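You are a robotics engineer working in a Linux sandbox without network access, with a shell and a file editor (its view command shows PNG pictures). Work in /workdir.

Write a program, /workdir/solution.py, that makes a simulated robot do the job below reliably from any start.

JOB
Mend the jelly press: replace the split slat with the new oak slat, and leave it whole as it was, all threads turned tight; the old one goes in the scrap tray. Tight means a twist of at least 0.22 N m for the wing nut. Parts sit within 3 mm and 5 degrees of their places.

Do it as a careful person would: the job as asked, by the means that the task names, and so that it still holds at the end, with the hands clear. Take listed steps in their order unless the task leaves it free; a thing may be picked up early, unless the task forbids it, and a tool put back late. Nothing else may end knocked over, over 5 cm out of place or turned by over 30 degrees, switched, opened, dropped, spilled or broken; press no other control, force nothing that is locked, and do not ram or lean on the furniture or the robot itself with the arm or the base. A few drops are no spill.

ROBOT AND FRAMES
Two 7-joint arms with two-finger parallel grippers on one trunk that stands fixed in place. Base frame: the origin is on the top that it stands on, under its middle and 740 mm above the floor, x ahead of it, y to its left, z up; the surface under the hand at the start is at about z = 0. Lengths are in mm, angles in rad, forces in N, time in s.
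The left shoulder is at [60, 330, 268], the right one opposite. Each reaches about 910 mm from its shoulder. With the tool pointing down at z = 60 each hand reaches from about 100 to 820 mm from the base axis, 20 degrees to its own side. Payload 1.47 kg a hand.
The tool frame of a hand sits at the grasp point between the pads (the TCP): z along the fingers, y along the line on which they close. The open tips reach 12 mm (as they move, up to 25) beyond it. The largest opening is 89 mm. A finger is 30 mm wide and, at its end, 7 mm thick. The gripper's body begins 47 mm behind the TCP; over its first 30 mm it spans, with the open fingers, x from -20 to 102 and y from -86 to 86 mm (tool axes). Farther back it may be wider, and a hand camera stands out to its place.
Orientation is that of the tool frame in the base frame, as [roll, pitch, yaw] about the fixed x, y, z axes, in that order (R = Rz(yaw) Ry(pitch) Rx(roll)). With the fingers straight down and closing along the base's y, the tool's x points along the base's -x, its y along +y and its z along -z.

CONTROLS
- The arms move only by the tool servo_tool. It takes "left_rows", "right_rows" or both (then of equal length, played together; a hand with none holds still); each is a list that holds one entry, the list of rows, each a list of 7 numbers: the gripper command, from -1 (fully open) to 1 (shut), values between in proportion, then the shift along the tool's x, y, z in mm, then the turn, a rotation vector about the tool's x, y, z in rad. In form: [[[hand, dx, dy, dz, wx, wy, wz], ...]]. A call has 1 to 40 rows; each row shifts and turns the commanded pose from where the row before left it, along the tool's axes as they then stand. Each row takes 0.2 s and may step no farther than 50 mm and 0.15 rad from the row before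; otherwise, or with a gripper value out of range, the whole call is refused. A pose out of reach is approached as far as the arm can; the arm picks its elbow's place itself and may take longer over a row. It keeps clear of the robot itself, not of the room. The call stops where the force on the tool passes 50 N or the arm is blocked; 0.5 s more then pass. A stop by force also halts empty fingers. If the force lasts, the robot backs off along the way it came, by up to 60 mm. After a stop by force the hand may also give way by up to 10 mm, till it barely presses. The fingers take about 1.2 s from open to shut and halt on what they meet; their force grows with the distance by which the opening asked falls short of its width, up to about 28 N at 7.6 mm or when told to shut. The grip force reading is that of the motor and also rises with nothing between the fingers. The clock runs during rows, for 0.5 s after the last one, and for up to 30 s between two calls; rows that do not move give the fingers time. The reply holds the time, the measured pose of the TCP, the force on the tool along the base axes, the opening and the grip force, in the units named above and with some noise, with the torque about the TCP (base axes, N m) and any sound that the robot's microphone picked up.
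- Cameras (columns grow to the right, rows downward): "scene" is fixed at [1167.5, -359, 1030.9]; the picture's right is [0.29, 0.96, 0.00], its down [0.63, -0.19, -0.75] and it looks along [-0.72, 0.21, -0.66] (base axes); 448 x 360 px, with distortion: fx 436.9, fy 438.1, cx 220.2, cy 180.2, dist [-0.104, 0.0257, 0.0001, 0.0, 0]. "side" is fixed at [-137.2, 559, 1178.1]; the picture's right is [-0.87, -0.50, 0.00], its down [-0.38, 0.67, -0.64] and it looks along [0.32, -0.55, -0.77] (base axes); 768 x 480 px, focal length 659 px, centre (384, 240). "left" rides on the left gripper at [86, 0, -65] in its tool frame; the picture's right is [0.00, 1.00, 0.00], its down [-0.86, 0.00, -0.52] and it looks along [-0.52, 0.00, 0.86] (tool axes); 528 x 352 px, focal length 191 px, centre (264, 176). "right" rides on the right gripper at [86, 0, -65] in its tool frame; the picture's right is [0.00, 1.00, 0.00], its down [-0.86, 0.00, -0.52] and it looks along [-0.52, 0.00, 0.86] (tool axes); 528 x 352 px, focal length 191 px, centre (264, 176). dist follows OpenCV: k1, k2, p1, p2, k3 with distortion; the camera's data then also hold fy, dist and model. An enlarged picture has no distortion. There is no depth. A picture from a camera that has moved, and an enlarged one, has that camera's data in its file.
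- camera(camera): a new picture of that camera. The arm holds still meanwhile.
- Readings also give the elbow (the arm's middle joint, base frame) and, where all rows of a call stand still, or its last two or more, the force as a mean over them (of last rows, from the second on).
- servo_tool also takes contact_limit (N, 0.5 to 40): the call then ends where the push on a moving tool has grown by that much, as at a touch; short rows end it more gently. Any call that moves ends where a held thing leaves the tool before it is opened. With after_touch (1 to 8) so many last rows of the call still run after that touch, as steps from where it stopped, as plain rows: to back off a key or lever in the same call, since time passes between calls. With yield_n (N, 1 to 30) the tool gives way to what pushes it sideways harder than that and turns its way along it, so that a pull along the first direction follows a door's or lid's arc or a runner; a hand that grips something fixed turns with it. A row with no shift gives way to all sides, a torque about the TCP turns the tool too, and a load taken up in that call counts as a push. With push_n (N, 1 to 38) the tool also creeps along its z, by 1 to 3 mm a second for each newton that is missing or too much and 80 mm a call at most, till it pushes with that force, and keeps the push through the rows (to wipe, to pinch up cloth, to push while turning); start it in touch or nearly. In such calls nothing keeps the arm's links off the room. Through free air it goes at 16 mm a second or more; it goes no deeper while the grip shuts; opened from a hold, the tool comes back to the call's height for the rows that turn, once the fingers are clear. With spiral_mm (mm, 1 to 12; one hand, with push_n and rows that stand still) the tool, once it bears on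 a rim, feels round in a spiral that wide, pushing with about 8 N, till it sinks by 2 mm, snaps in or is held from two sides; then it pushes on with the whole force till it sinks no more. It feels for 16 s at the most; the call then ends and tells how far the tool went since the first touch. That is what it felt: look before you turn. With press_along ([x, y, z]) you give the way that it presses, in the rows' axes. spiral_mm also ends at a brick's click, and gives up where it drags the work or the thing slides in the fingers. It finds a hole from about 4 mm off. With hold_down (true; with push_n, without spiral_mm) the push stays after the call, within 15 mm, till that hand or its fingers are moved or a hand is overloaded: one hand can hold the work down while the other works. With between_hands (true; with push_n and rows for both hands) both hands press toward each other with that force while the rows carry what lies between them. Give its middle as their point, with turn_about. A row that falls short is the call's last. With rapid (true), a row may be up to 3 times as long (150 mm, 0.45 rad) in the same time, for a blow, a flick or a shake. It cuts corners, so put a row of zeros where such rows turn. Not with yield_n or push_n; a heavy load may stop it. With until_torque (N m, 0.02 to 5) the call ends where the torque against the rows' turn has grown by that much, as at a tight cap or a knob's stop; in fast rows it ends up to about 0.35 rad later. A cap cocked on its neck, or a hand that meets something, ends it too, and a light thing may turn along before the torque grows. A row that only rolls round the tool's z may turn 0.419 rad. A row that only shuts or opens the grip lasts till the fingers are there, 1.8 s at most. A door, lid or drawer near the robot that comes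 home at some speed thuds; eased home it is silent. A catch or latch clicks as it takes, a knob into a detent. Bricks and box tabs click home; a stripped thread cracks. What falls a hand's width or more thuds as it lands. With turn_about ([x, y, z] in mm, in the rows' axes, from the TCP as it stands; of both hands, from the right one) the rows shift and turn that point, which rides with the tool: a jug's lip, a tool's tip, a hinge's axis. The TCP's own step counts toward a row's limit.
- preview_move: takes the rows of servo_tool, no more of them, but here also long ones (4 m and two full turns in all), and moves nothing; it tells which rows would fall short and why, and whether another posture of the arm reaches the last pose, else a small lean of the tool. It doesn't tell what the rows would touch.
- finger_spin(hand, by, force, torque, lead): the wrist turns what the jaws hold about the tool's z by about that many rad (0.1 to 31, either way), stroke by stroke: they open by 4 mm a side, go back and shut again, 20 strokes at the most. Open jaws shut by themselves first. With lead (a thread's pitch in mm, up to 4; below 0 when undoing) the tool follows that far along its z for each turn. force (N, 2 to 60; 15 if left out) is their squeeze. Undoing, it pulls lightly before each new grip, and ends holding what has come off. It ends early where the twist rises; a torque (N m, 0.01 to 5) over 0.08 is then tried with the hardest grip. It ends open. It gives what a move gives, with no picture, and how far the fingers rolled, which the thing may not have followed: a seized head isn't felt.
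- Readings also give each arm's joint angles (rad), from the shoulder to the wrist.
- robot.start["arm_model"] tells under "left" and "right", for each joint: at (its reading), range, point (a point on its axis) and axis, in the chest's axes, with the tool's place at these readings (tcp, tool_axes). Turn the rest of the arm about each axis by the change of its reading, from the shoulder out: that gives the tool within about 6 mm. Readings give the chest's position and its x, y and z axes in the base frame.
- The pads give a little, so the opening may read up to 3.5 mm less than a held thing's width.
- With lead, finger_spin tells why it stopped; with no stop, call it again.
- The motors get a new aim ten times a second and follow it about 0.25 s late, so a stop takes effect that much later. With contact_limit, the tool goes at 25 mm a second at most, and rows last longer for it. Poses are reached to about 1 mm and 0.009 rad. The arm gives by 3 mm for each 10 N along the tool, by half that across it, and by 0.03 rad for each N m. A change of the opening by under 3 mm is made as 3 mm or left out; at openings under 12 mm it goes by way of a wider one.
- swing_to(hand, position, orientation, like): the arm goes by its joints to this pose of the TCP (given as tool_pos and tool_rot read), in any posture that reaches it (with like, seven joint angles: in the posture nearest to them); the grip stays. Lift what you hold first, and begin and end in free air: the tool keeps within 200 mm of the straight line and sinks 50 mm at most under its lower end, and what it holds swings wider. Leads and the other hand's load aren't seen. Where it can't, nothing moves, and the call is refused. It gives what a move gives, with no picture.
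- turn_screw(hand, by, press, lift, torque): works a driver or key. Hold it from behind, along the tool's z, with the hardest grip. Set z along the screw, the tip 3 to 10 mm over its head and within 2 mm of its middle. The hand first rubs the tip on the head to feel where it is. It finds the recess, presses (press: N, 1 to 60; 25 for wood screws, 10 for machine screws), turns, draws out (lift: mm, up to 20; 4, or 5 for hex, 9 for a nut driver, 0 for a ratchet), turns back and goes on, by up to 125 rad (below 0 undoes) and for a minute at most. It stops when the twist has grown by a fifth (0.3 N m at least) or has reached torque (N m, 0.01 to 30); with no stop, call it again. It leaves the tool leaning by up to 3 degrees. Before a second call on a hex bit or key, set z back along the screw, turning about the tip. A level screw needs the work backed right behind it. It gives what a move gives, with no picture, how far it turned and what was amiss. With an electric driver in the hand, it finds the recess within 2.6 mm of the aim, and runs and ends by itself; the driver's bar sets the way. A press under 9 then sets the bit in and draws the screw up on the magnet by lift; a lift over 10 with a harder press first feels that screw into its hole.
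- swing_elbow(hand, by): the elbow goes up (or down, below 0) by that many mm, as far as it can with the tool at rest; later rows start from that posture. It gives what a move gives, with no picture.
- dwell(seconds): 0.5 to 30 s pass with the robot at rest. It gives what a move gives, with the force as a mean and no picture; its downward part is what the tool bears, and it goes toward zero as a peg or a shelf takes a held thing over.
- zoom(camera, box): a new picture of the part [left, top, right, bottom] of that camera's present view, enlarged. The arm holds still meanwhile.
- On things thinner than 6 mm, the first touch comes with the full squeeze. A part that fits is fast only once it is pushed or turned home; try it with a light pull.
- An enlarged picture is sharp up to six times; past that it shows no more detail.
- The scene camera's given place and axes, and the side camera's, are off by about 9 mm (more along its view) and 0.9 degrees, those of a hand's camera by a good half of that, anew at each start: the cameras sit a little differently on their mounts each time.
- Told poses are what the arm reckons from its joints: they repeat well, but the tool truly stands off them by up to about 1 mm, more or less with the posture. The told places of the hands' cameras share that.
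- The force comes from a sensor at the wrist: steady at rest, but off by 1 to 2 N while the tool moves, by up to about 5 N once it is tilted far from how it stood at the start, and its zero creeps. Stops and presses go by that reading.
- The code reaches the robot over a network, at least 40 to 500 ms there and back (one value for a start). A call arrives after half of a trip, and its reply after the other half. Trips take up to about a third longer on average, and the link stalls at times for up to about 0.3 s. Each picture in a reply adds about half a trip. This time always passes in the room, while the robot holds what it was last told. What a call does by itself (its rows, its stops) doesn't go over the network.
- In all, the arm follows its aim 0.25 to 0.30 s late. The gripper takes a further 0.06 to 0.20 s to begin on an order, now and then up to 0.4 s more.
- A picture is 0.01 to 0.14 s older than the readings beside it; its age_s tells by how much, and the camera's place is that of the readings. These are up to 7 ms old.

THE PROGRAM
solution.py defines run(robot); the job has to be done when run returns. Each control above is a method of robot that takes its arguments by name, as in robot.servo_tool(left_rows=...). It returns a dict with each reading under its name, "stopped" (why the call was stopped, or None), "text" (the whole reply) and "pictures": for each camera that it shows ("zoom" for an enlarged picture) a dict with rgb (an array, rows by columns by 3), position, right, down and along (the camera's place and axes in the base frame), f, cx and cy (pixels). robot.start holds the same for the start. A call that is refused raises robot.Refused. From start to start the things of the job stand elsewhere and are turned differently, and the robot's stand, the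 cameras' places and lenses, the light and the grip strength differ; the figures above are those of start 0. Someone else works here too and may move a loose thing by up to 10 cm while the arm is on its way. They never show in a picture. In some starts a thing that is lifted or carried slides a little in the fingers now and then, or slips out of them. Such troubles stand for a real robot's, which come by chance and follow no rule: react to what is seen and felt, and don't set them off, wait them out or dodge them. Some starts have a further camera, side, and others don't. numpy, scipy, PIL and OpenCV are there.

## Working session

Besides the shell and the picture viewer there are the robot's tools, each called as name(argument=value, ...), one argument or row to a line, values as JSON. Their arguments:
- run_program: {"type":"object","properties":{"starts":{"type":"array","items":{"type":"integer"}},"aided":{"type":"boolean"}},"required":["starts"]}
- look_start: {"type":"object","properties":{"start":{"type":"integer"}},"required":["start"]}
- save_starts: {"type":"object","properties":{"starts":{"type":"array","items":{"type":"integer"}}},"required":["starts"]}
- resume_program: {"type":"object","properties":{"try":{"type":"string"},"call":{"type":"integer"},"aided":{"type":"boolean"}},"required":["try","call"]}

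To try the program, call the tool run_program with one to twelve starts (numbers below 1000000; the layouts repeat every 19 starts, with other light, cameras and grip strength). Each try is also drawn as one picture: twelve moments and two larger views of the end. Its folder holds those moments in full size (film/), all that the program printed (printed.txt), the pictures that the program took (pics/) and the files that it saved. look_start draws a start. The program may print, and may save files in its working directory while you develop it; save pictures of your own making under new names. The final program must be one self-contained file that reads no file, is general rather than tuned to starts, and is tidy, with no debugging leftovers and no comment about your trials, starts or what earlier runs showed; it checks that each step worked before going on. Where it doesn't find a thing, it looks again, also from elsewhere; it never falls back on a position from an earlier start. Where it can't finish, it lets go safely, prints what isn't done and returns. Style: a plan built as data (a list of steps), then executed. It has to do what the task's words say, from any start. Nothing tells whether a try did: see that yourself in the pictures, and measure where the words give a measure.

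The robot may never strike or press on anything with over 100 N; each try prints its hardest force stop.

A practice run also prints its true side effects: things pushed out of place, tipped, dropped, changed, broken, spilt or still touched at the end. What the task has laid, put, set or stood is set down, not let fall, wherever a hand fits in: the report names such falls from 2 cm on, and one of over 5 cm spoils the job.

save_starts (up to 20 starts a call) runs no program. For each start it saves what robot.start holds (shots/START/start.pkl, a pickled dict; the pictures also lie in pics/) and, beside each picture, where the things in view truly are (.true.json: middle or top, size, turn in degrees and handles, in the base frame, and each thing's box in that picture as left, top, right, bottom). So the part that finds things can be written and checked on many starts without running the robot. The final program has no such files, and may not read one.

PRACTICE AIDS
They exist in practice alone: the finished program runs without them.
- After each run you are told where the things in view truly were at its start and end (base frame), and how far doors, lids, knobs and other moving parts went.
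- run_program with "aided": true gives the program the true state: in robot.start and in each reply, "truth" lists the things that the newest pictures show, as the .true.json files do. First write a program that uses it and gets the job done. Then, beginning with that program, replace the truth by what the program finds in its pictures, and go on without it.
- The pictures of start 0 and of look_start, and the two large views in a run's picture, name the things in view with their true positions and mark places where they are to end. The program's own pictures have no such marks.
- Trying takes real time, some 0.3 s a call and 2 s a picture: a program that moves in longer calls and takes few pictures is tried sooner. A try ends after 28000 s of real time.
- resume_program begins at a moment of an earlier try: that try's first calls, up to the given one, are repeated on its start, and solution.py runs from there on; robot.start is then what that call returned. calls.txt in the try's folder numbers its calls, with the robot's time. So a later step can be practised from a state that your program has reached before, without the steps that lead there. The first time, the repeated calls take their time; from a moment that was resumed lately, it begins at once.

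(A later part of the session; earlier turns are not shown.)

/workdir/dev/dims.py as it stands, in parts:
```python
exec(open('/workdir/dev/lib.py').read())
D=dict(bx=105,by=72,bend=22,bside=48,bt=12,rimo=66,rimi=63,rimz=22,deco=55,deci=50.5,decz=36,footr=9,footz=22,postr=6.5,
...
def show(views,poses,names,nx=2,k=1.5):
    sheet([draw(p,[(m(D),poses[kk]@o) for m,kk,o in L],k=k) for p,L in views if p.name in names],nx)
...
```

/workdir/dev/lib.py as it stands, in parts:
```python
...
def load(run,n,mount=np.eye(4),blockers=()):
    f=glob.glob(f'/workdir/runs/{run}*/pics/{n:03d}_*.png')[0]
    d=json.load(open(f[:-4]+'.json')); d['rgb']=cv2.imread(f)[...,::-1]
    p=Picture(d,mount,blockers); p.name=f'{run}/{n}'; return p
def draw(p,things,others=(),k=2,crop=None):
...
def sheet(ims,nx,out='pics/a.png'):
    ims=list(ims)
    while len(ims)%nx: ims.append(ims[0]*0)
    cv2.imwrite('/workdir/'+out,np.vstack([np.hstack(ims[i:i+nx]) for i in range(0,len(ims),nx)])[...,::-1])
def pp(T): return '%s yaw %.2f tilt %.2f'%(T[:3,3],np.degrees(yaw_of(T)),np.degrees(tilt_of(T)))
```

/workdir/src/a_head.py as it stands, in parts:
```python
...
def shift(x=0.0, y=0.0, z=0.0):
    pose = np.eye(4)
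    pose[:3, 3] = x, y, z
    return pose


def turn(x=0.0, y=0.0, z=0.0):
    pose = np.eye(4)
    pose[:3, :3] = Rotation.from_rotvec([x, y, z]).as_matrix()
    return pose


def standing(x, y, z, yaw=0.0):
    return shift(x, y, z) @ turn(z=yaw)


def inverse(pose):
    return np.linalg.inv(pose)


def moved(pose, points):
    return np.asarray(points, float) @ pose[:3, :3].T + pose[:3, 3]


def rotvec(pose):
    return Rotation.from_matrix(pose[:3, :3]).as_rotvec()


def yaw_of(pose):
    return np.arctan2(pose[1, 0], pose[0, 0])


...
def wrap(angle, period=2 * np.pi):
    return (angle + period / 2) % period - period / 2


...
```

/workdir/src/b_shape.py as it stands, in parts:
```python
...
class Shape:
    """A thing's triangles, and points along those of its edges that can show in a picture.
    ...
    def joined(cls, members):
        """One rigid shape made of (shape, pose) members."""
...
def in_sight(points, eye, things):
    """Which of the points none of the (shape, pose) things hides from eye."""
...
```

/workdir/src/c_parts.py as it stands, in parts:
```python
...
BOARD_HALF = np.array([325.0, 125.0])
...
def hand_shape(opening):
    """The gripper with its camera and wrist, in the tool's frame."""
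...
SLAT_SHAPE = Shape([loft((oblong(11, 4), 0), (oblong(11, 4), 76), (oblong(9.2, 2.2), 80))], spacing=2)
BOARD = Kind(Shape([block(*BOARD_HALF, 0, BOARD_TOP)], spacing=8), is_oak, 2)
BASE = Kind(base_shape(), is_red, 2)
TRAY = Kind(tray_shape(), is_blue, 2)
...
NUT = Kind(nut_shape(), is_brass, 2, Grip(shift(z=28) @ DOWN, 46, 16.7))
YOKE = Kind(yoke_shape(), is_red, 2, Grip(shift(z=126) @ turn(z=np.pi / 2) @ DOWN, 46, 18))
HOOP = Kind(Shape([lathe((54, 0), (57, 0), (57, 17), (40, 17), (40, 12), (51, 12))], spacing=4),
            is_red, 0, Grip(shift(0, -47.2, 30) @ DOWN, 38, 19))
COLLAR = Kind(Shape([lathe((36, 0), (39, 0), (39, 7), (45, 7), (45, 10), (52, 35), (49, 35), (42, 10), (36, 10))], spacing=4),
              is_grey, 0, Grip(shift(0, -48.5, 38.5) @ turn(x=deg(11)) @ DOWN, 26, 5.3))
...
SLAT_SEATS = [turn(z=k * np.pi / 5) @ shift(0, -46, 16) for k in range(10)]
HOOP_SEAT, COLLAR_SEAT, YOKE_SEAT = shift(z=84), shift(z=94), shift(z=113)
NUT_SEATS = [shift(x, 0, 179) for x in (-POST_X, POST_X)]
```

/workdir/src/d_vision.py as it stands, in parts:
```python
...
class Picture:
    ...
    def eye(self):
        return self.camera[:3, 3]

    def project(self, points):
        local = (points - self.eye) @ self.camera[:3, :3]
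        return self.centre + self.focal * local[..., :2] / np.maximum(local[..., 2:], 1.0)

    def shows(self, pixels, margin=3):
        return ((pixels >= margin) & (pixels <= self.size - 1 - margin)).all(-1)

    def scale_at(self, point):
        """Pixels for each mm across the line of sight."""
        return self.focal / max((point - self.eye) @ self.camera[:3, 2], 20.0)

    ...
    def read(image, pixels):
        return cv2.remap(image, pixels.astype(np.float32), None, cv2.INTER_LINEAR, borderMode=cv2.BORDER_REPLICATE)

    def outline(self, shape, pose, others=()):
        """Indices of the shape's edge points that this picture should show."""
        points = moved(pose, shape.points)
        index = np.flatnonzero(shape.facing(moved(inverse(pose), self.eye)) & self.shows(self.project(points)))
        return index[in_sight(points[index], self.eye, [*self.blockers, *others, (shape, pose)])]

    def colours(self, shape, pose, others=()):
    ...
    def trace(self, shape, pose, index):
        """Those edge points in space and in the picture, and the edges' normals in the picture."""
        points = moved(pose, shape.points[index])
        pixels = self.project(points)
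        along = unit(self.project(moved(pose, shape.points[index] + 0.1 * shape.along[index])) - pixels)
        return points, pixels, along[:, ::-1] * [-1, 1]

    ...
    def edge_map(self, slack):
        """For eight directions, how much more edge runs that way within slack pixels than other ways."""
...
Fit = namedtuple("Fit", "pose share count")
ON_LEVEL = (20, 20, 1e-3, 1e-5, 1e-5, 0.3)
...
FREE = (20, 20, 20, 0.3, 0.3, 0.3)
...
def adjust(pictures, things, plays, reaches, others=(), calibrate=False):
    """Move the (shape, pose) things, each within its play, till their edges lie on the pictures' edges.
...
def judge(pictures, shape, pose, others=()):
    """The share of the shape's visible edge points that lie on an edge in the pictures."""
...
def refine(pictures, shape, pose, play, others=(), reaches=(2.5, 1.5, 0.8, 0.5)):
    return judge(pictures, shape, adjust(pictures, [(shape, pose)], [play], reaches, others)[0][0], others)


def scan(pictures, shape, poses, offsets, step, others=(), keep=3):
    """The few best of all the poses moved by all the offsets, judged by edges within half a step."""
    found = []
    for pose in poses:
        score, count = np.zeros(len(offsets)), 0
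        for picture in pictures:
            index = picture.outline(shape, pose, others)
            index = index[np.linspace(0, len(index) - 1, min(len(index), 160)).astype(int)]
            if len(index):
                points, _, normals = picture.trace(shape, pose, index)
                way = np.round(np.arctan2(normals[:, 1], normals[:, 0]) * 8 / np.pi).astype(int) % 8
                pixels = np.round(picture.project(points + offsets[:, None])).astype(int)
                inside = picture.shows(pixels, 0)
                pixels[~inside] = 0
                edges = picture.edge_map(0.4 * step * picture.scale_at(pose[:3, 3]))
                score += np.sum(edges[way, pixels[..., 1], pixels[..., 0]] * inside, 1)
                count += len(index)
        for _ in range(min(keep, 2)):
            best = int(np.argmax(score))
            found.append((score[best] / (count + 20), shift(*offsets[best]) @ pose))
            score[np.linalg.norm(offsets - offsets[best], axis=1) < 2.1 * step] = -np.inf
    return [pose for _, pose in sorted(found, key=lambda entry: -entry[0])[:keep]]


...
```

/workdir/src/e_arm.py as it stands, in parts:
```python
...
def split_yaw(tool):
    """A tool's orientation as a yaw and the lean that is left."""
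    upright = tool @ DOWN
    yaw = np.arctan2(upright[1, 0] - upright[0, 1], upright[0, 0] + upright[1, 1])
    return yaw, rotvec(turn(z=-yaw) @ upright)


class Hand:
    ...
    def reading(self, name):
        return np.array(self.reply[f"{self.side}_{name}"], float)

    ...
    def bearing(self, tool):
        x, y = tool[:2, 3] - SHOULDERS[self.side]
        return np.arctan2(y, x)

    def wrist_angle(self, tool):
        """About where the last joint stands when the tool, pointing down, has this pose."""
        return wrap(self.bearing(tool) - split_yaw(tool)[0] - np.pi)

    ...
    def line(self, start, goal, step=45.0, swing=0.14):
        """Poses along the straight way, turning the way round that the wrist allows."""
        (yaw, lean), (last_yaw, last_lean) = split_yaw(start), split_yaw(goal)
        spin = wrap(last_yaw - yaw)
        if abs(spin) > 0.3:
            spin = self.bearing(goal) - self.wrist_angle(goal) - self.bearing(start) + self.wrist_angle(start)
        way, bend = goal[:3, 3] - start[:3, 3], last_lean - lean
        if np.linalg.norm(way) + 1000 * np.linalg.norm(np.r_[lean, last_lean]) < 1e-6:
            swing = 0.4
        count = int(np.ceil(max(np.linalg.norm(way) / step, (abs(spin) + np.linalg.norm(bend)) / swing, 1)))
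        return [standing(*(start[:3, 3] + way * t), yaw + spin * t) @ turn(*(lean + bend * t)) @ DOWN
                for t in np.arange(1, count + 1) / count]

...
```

```bash
cd /workdir; python - <<'E'
s=open('src/e_arm.py').read()
old=s[s.index("        (yaw, lean), (last_yaw, last_lean)"):s.index("        way, bend = ")]
s=s.replace(old,'''        (yaw, lean), (last_yaw, last_lean) = split_yaw(start), split_yaw(goal)
        joint, spin = self.reading("joint angles")[6], wrap(last_yaw - yaw)
        wrist = joint + wrap(self.wrist_angle(start) - joint) + self.bearing(goal) - self.bearing(start) - spin
        if abs(wrist) > np.pi:
            spin += 2 * np.pi * np.sign(wrist)
''')
open('src/e_arm.py','w').write(s)
s=open('src/d_vision.py').read()
s=s.replace('''    def outline(self, shape, pose, others=()):
        """Indices of the shape's edge points that this picture should show."""''','''    def outline(self, shape, pose, others=(), most=2000):
        """Indices of the shape's edge points that this picture should show, thinned out to most."""''')
s=s.replace('''        return index[in_sight(points[index], self.eye, [*self.blockers, *others, (shape, pose)])]
''','''        index = index[np.linspace(0, len(index) - 1, min(len(index), most)).astype(int)]
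        return index[in_sight(points[index], self.eye, [*self.blockers, *others, (shape, pose)])]
''')
old=s[s.index("def scan("):]
s=s.replace(old,'''def scan(pictures, shape, poses, offsets, step):
    """(score, pose) for each of the poses at the best of the offsets, judged by edges within half a step."""
    found = []
    for pose in poses:
        score, count = np.zeros(len(offsets)), 0
        for picture in pictures:
            index = picture.outline(shape, pose, most=250)
            if len(index):
                points, _, normals = picture.trace(shape, pose, index)
                way = np.round(np.arctan2(normals[:, 1], normals[:, 0]) * 8 / np.pi).astype(int) % 8
                pixels = np.round(picture.project(points + offsets[:, None])).astype(int)
                inside = picture.shows(pixels, 0)
                pixels[~inside] = 0
                edges = picture.edge_map(0.4 * step * picture.scale_at(pose[:3, 3]))
                score += np.sum(edges[way, pixels[..., 1], pixels[..., 0]] * inside, 1)
                count += len(index)
        found.append((score.max() / (count + 20), shift(*offsets[np.argmax(score)]) @ pose))
    return found


def best_fit(pictures, shape, found, play, step, others=(), colour=None, tries=6):
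    """Refine the likeliest of the (score, pose) finds and return the best fit that has the right colour."""
    fits = [Fit(np.eye(4), 0.0, 0)]
    for _, pose in sorted(found, key=lambda find: -find[0])[:tries]:
        fit = refine(pictures, shape, pose, play, others, (step, 0.6 * step, 1.5, 1.0, 0.6, 0.5))
        colours = np.concatenate([picture.colours(shape, fit.pose, others) for picture in pictures])
        if colour is None or np.count_nonzero(colour(colours)) > 0.3 * len(colours):
            fits.append(fit)
    return max(fits, key=lambda fit: fit.share)


def grid(half, step):
    """Level offsets that cover an oblong with these half sides."""
    lines = [np.arange(-np.ceil(side / step - 0.5), np.ceil(side / step - 0.5) + 1) * step
             for side in np.broadcast_to(half, 2)]
    return np.array([(x, y, 0.0) for x in lines[0] for y in lines[1]])


def turns(shape, step, sweep):
    """Turns about the vertical over the sweep, so close that no point of the shape moves much over a step."""
    radius = np.linalg.norm(shape.points[:, :2], axis=1).max()
    count = 2 * int(sweep * radius / (2.6 * step)) + 1
    return [turn(z=sweep * (k - count // 2) / count) for k in range(count)]


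''')
open('src/d_vision.py','w').write(s)
s=open('dev/lib.py').read()
s+='''
def toolof(p): return p.told@inverse(CAM_NOM)
CAM_NOM=shift(86,0,-65); CAM_NOM[:3,:3]=np.c_[[0,1,0],[-.8542,0,-.52],[-.52,0,.8542]]
def loadall(run,w=89):
    ns=sorted({int(f.split('/')[-1][:3]) for f in glob.glob(f'/workdir/runs/{run}/pics/*.png')}-{0})
    P=[load(run,n) for n in ns]
    for p in P: p.blockers=[(hand_shape(w),toolof(p))]
    return P
'''
open('dev/lib.py','w').write(s)
E
cat > dev/t3.py <<'E'
exec(open('/workdir/dev/lib.py').read())
PRESS=Shape.joined([(BASE.shape,shift()),(HOOP.shape,HOOP_SEAT),(COLLAR.shape,COLLAR_SEAT),(YOKE.shape,YOKE_SEAT)]+[(NUT.shape,s) for s in NUT_SEATS]+[(SLAT_SHAPE,s) for s in SLAT_SEATS])
ims=[]
for s in (0,6,11,12,15,16,18):
    P=loadall(f'015_start{s}'); O=P[:2]; t=time.time()
    f=scan(O,BOARD.shape,[standing(320,-30,0,-np.pi/2)@T for T in turns(BOARD.shape,12,np.pi/2)],grid((150,220),12),12)
    fb=best_fit(O,BOARD.shape,f,ON_LEVEL,12); t1=time.time()
    def search(P,shape,step,col,sweep=np.pi):
        f=[]
        for o in grid(BOARD_HALF-40,130):
            f+=scan(P,shape,[standing(*moved(fb.pose,o)[:2],12)@T for T in turns(shape,step,sweep)],grid(70,step),step)
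        return best_fit(P,shape,f,ON_LEVEL,step,colour=col)
    fp=search(O,PRESS,10,is_red); t2=time.time()
    ft=search(O,TRAY.shape,8,is_blue); t3=time.time()
    print(s,'board',pp(fb.pose),'%.2f'%fb.share,'press',pp(fp.pose),'%.2f'%fp.share,'tray',pp(ft.pose),'%.2f'%ft.share,np.diff([t,t1,t2,t3]))
    C=P[3:7]; t=time.time()
    A=[best_fit([p],PRESS,scan([p],PRESS,[fp.pose@T for T in turns(PRESS,3,.25)],grid(24,3),3),(20,20,8,1e-5,1e-5,.3),3,tries=2) for p in C]
    J=np.vstack([np.c_[np.eye(3),-p.camera[:3,:3]] for p in C]); b=np.concatenate([a.pose[:3,3] for a in A])
    J=np.vstack([J,[0,0,1,0,0,0]]); x=np.linalg.lstsq(J,np.r_[b,12],rcond=None)[0]
    for p in C: p.camera=p.told@shift(*x[3:])
    (B,),M=adjust(C,[(PRESS,standing(*x[:3],np.median([yaw_of(a.pose) for a in A])))],[ON_LEVEL],(3,2,1.5,1,.7,.5),calibrate=True)
    print('   cal',np.array([a.share for a in A]),x[3:],'M',M[:3,3],rotvec(M)*1e3,pp(B),'%.2f'%judge(C,PRESS,B).share,'%.1fs'%(time.time()-t))
    for p in C:
        g=refine([p],PRESS,B,FREE,reaches=(1.5,1,.7,.5)); d=inverse(B)@g.pose
        print('       ',moved(g.pose,[0,0,180])-moved(B,[0,0,180]),moved(g.pose,[0,0,30])-moved(B,[0,0,30]),rotvec(d)*1e3,'%.2f'%g.share)
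    for p in O: p.camera=p.told@M
    ims.append(draw(O[1],[(BOARD.shape,fb.pose),(TRAY.shape,ft.pose)],k=1))
sheet(ims[1:],3)
E
time python dev/t3.py
```

```text
0 board [311.09 -68.31  -0.  ] yaw -89.21 tilt 0.00 0.90 press [295.55  49.41  12.  ] yaw 63.52 tilt 0.00 0.47 tray [ 349.89 -182.4    12.  ] yaw 4.78 tilt 0.00 0.81 [ 3.61 13.16  9.11]
   cal [0.61 0.7  0.69 0.6 ] [ 3.67  1.39 -2.15] M [ 3.79  3.43 -0.85] [ 9.05 -1.7   5.38] [295.24  54.35  12.  ] yaw 64.14 tilt 0.00 0.70 2.9s
        [-0.12 -0.14  0.07] [0.04 0.07 0.07] [-0.4  -1.73 -0.57] 0.69
        [-0.02 -0.15  0.15] [0.53 0.17 0.15] [-2.41 -3.51  1.35] 0.70
        [-0.07  0.06 -0.36] [ 0.37  0.41 -0.36] [-1.6  -3.33 -0.04] 0.73
        [-0.12 -0.06 -0.02] [ 0.18  0.36 -0.01] [-0.53 -3.38  0.79] 0.72
6 board [266.27 -46.83   0.  ] yaw -90.45 tilt 0.00 0.79 press [239.59 -83.1   12.  ] yaw -87.25 tilt 0.00 0.54 tray [ 317.8  -310.09   12.  ] yaw 0.32 tilt 0.00 0.65 [ 3.21 12.36  7.26]
   cal [0.61 0.64 0.6  0.62] [ 8.41 -4.03 -1.79] M [ 6.55 -5.56 -2.7 ] [-6.4   6.55  3.42] [236.83 -73.23  12.  ] yaw -87.66 tilt 0.00 0.72 2.3s
        [-0.01  0.06 -0.13] [ 0.18  0.13 -0.13] [1.26 0.41 0.37] 0.70
        [-0.17  0.16  0.34] [-0.06  0.16  0.34] [ 0.71 -0.03  0.49] 0.72
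        [ 0.01 -0.07  0.06] [ 0.05 -0.21  0.06] [ 0.26 -0.9   0.4 ] 0.71
        [ 0.03 -0.06  0.06] [ 0.27 -0.16  0.07] [ 1.56 -0.76 -1.99] 0.71
11 board [369.53  43.64   0.  ] yaw -89.85 tilt 0.00 0.75 press [352.14  -3.84  12.  ] yaw -72.42 tilt 0.00 0.50 tray [ 425.58 -219.2    12.  ] yaw 0.98 tilt 0.00 0.66 [ 2.47 11.43  8.53]
   cal [0.66 0.66 0.66 0.73] [-10.51  -1.41   2.27] M [-9.73 -2.49  1.9 ] [-4.5  -2.4  -2.57] [348.21 -17.41  12.  ] yaw -72.01 tilt 0.00 0.73 2.9s
        [-0.17 -0.16 -0.02] [ 0.16  0.49 -0.02] [ 3.46  3.46 -1.59] 0.74
        [-0.03 -0.03  0.26] [0.16 0.29 0.26] [ 1.86  1.63 -0.86] 0.76
        [-0.06 -0.19 -0.15] [ 0.11  0.32 -0.15] [2.11 2.88 0.97] 0.72
        [-0.05 -0.13  0.08] [0.07 0.49 0.08] [ 2.03  3.66 -1.26] 0.73
12 board [314.25 -66.18  -0.  ] yaw -84.84 tilt 0.00 0.60 press [275.31  15.57  12.  ] yaw -78.27 tilt 0.00 0.37 tray [ 379.22 -245.33   12.  ] yaw 65.84 tilt 0.00 0.52 [ 2.92 11.24  7.77]
   cal [0.53 0.56 0.6  0.44] [ 8.88 -2.54  4.47] M [ 6.9  -2.24  5.68] [0.61 7.2  5.16] [275.31  24.88  12.  ] yaw -75.46 tilt 0.00 0.67 2.4s
        [-0.06  0.13 -0.33] [ 0.21  0.5  -0.33] [ 2.38  1.94 -0.19] 0.65
        [-0.05 -0.09  0.23] [ 0.24 -0.11  0.23] [ 1.82 -0.64  2.28] 0.68
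        [-0.06  0.03 -0.07] [ 0.15 -0.05 -0.07] [ 1.18 -0.86 -0.19] 0.69
        [ 0.04 -0.36  0.59] [0.48 0.32 0.59] [ 3.95  3.66 -2.49] 0.65
15 board [ 305.63 -110.72   -0.  ] yaw -91.64 tilt 0.00 0.54 press [317.21  50.99  12.  ] yaw 38.19 tilt 0.00 0.41 tray [ 355.8  -294.57   12.  ] yaw -2.43 tilt 0.00 0.68 [ 2.6  11.79  7.77]
   cal [0.69 0.69 0.68 0.69] [ 5.04  1.11 -8.36] M [ 3.75  1.36 -8.41] [0.79 4.85 0.91] [318.19  61.54  12.  ] yaw 37.00 tilt 0.00 0.72 2.6s
        [-0.06  0.09  0.18] [0.17 0.11 0.18] [-0.81 -1.36  1.35] 0.71
        [-0.18 -0.09 -0.11] [ 0.14  0.08 -0.11] [-0.36 -2.41  1.18] 0.70
        [ 0.02 -0.07  0.05] [0.2  0.01 0.05] [-0.28 -1.29 -0.28] 0.74
        [ 0.02  0.05 -0.01] [ 0.28  0.15 -0.01] [-0.51 -1.74 -0.75] 0.72
16 board [ 382.75 -153.41    0.  ] yaw -90.02 tilt 0.00 0.85 press [ 389.87 -130.07   12.  ] yaw 78.32 tilt 0.00 0.48 tray [ 429.8  -335.06   12.  ] yaw 25.79 tilt 0.00 0.66 [ 3.14 12.38  7.76]
   cal [0.64 0.72 0.71 0.6 ] [ 0.76 -2.23  3.65] M [ 1.79 -3.37  3.41] [-5.19 -4.75  1.41] [ 390.66 -127.22   12.  ] yaw 78.10 tilt 0.00 0.73 2.5s
        [ 0.18 -0.03 -0.07] [-0.49 -0.22 -0.07] [4.06 2.11 0.18] 0.73
        [0.15 0.09 0.17] [-0.32  0.    0.17] [2.98 1.21 2.  ] 0.76
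        [ 0.09  0.19 -0.34] [-0.36 -0.21 -0.34] [2.33 3.24 1.54] 0.74
        [0.12 0.15 0.05] [-0.74 -0.12  0.06] [ 5.24  2.89 -1.23] 0.73
18 board [356.43 125.46  -0.  ] yaw -87.78 tilt 0.00 0.87 press [361.1   83.91  12.  ] yaw 68.45 tilt 0.00 0.41 tray [ 420.15 -132.2    12.  ] yaw 2.74 tilt 0.00 0.63 [ 3.11 12.14  7.22]
   cal [0.65 0.61 0.69 0.62] [ 1.84 -5.88 -7.52] M [ 1.6  -4.78 -6.9 ] [4.94 0.89 1.05] [350.81  88.35  12.  ] yaw 68.21 tilt 0.00 0.68 2.3s
        [-0.07  0.08  0.08] [-0.1  -0.2   0.08] [-0.53  1.78 -4.3 ] 0.67
        [-0.04  0.06  0.14] [0.26 0.11 0.14] [-1.75 -1.09  0.19] 0.64
        [-0.07 -0.06 -0.3 ] [ 0.11 -0.15 -0.3 ] [-1.29  0.09  0.95] 0.69
        [0.03 0.06 0.13] [-0.09  0.18  0.13] [ 1.01 -0.49  1.1 ] 0.69
real	3m5.072s
user	3m38.055s
sys	0m0.424s
```

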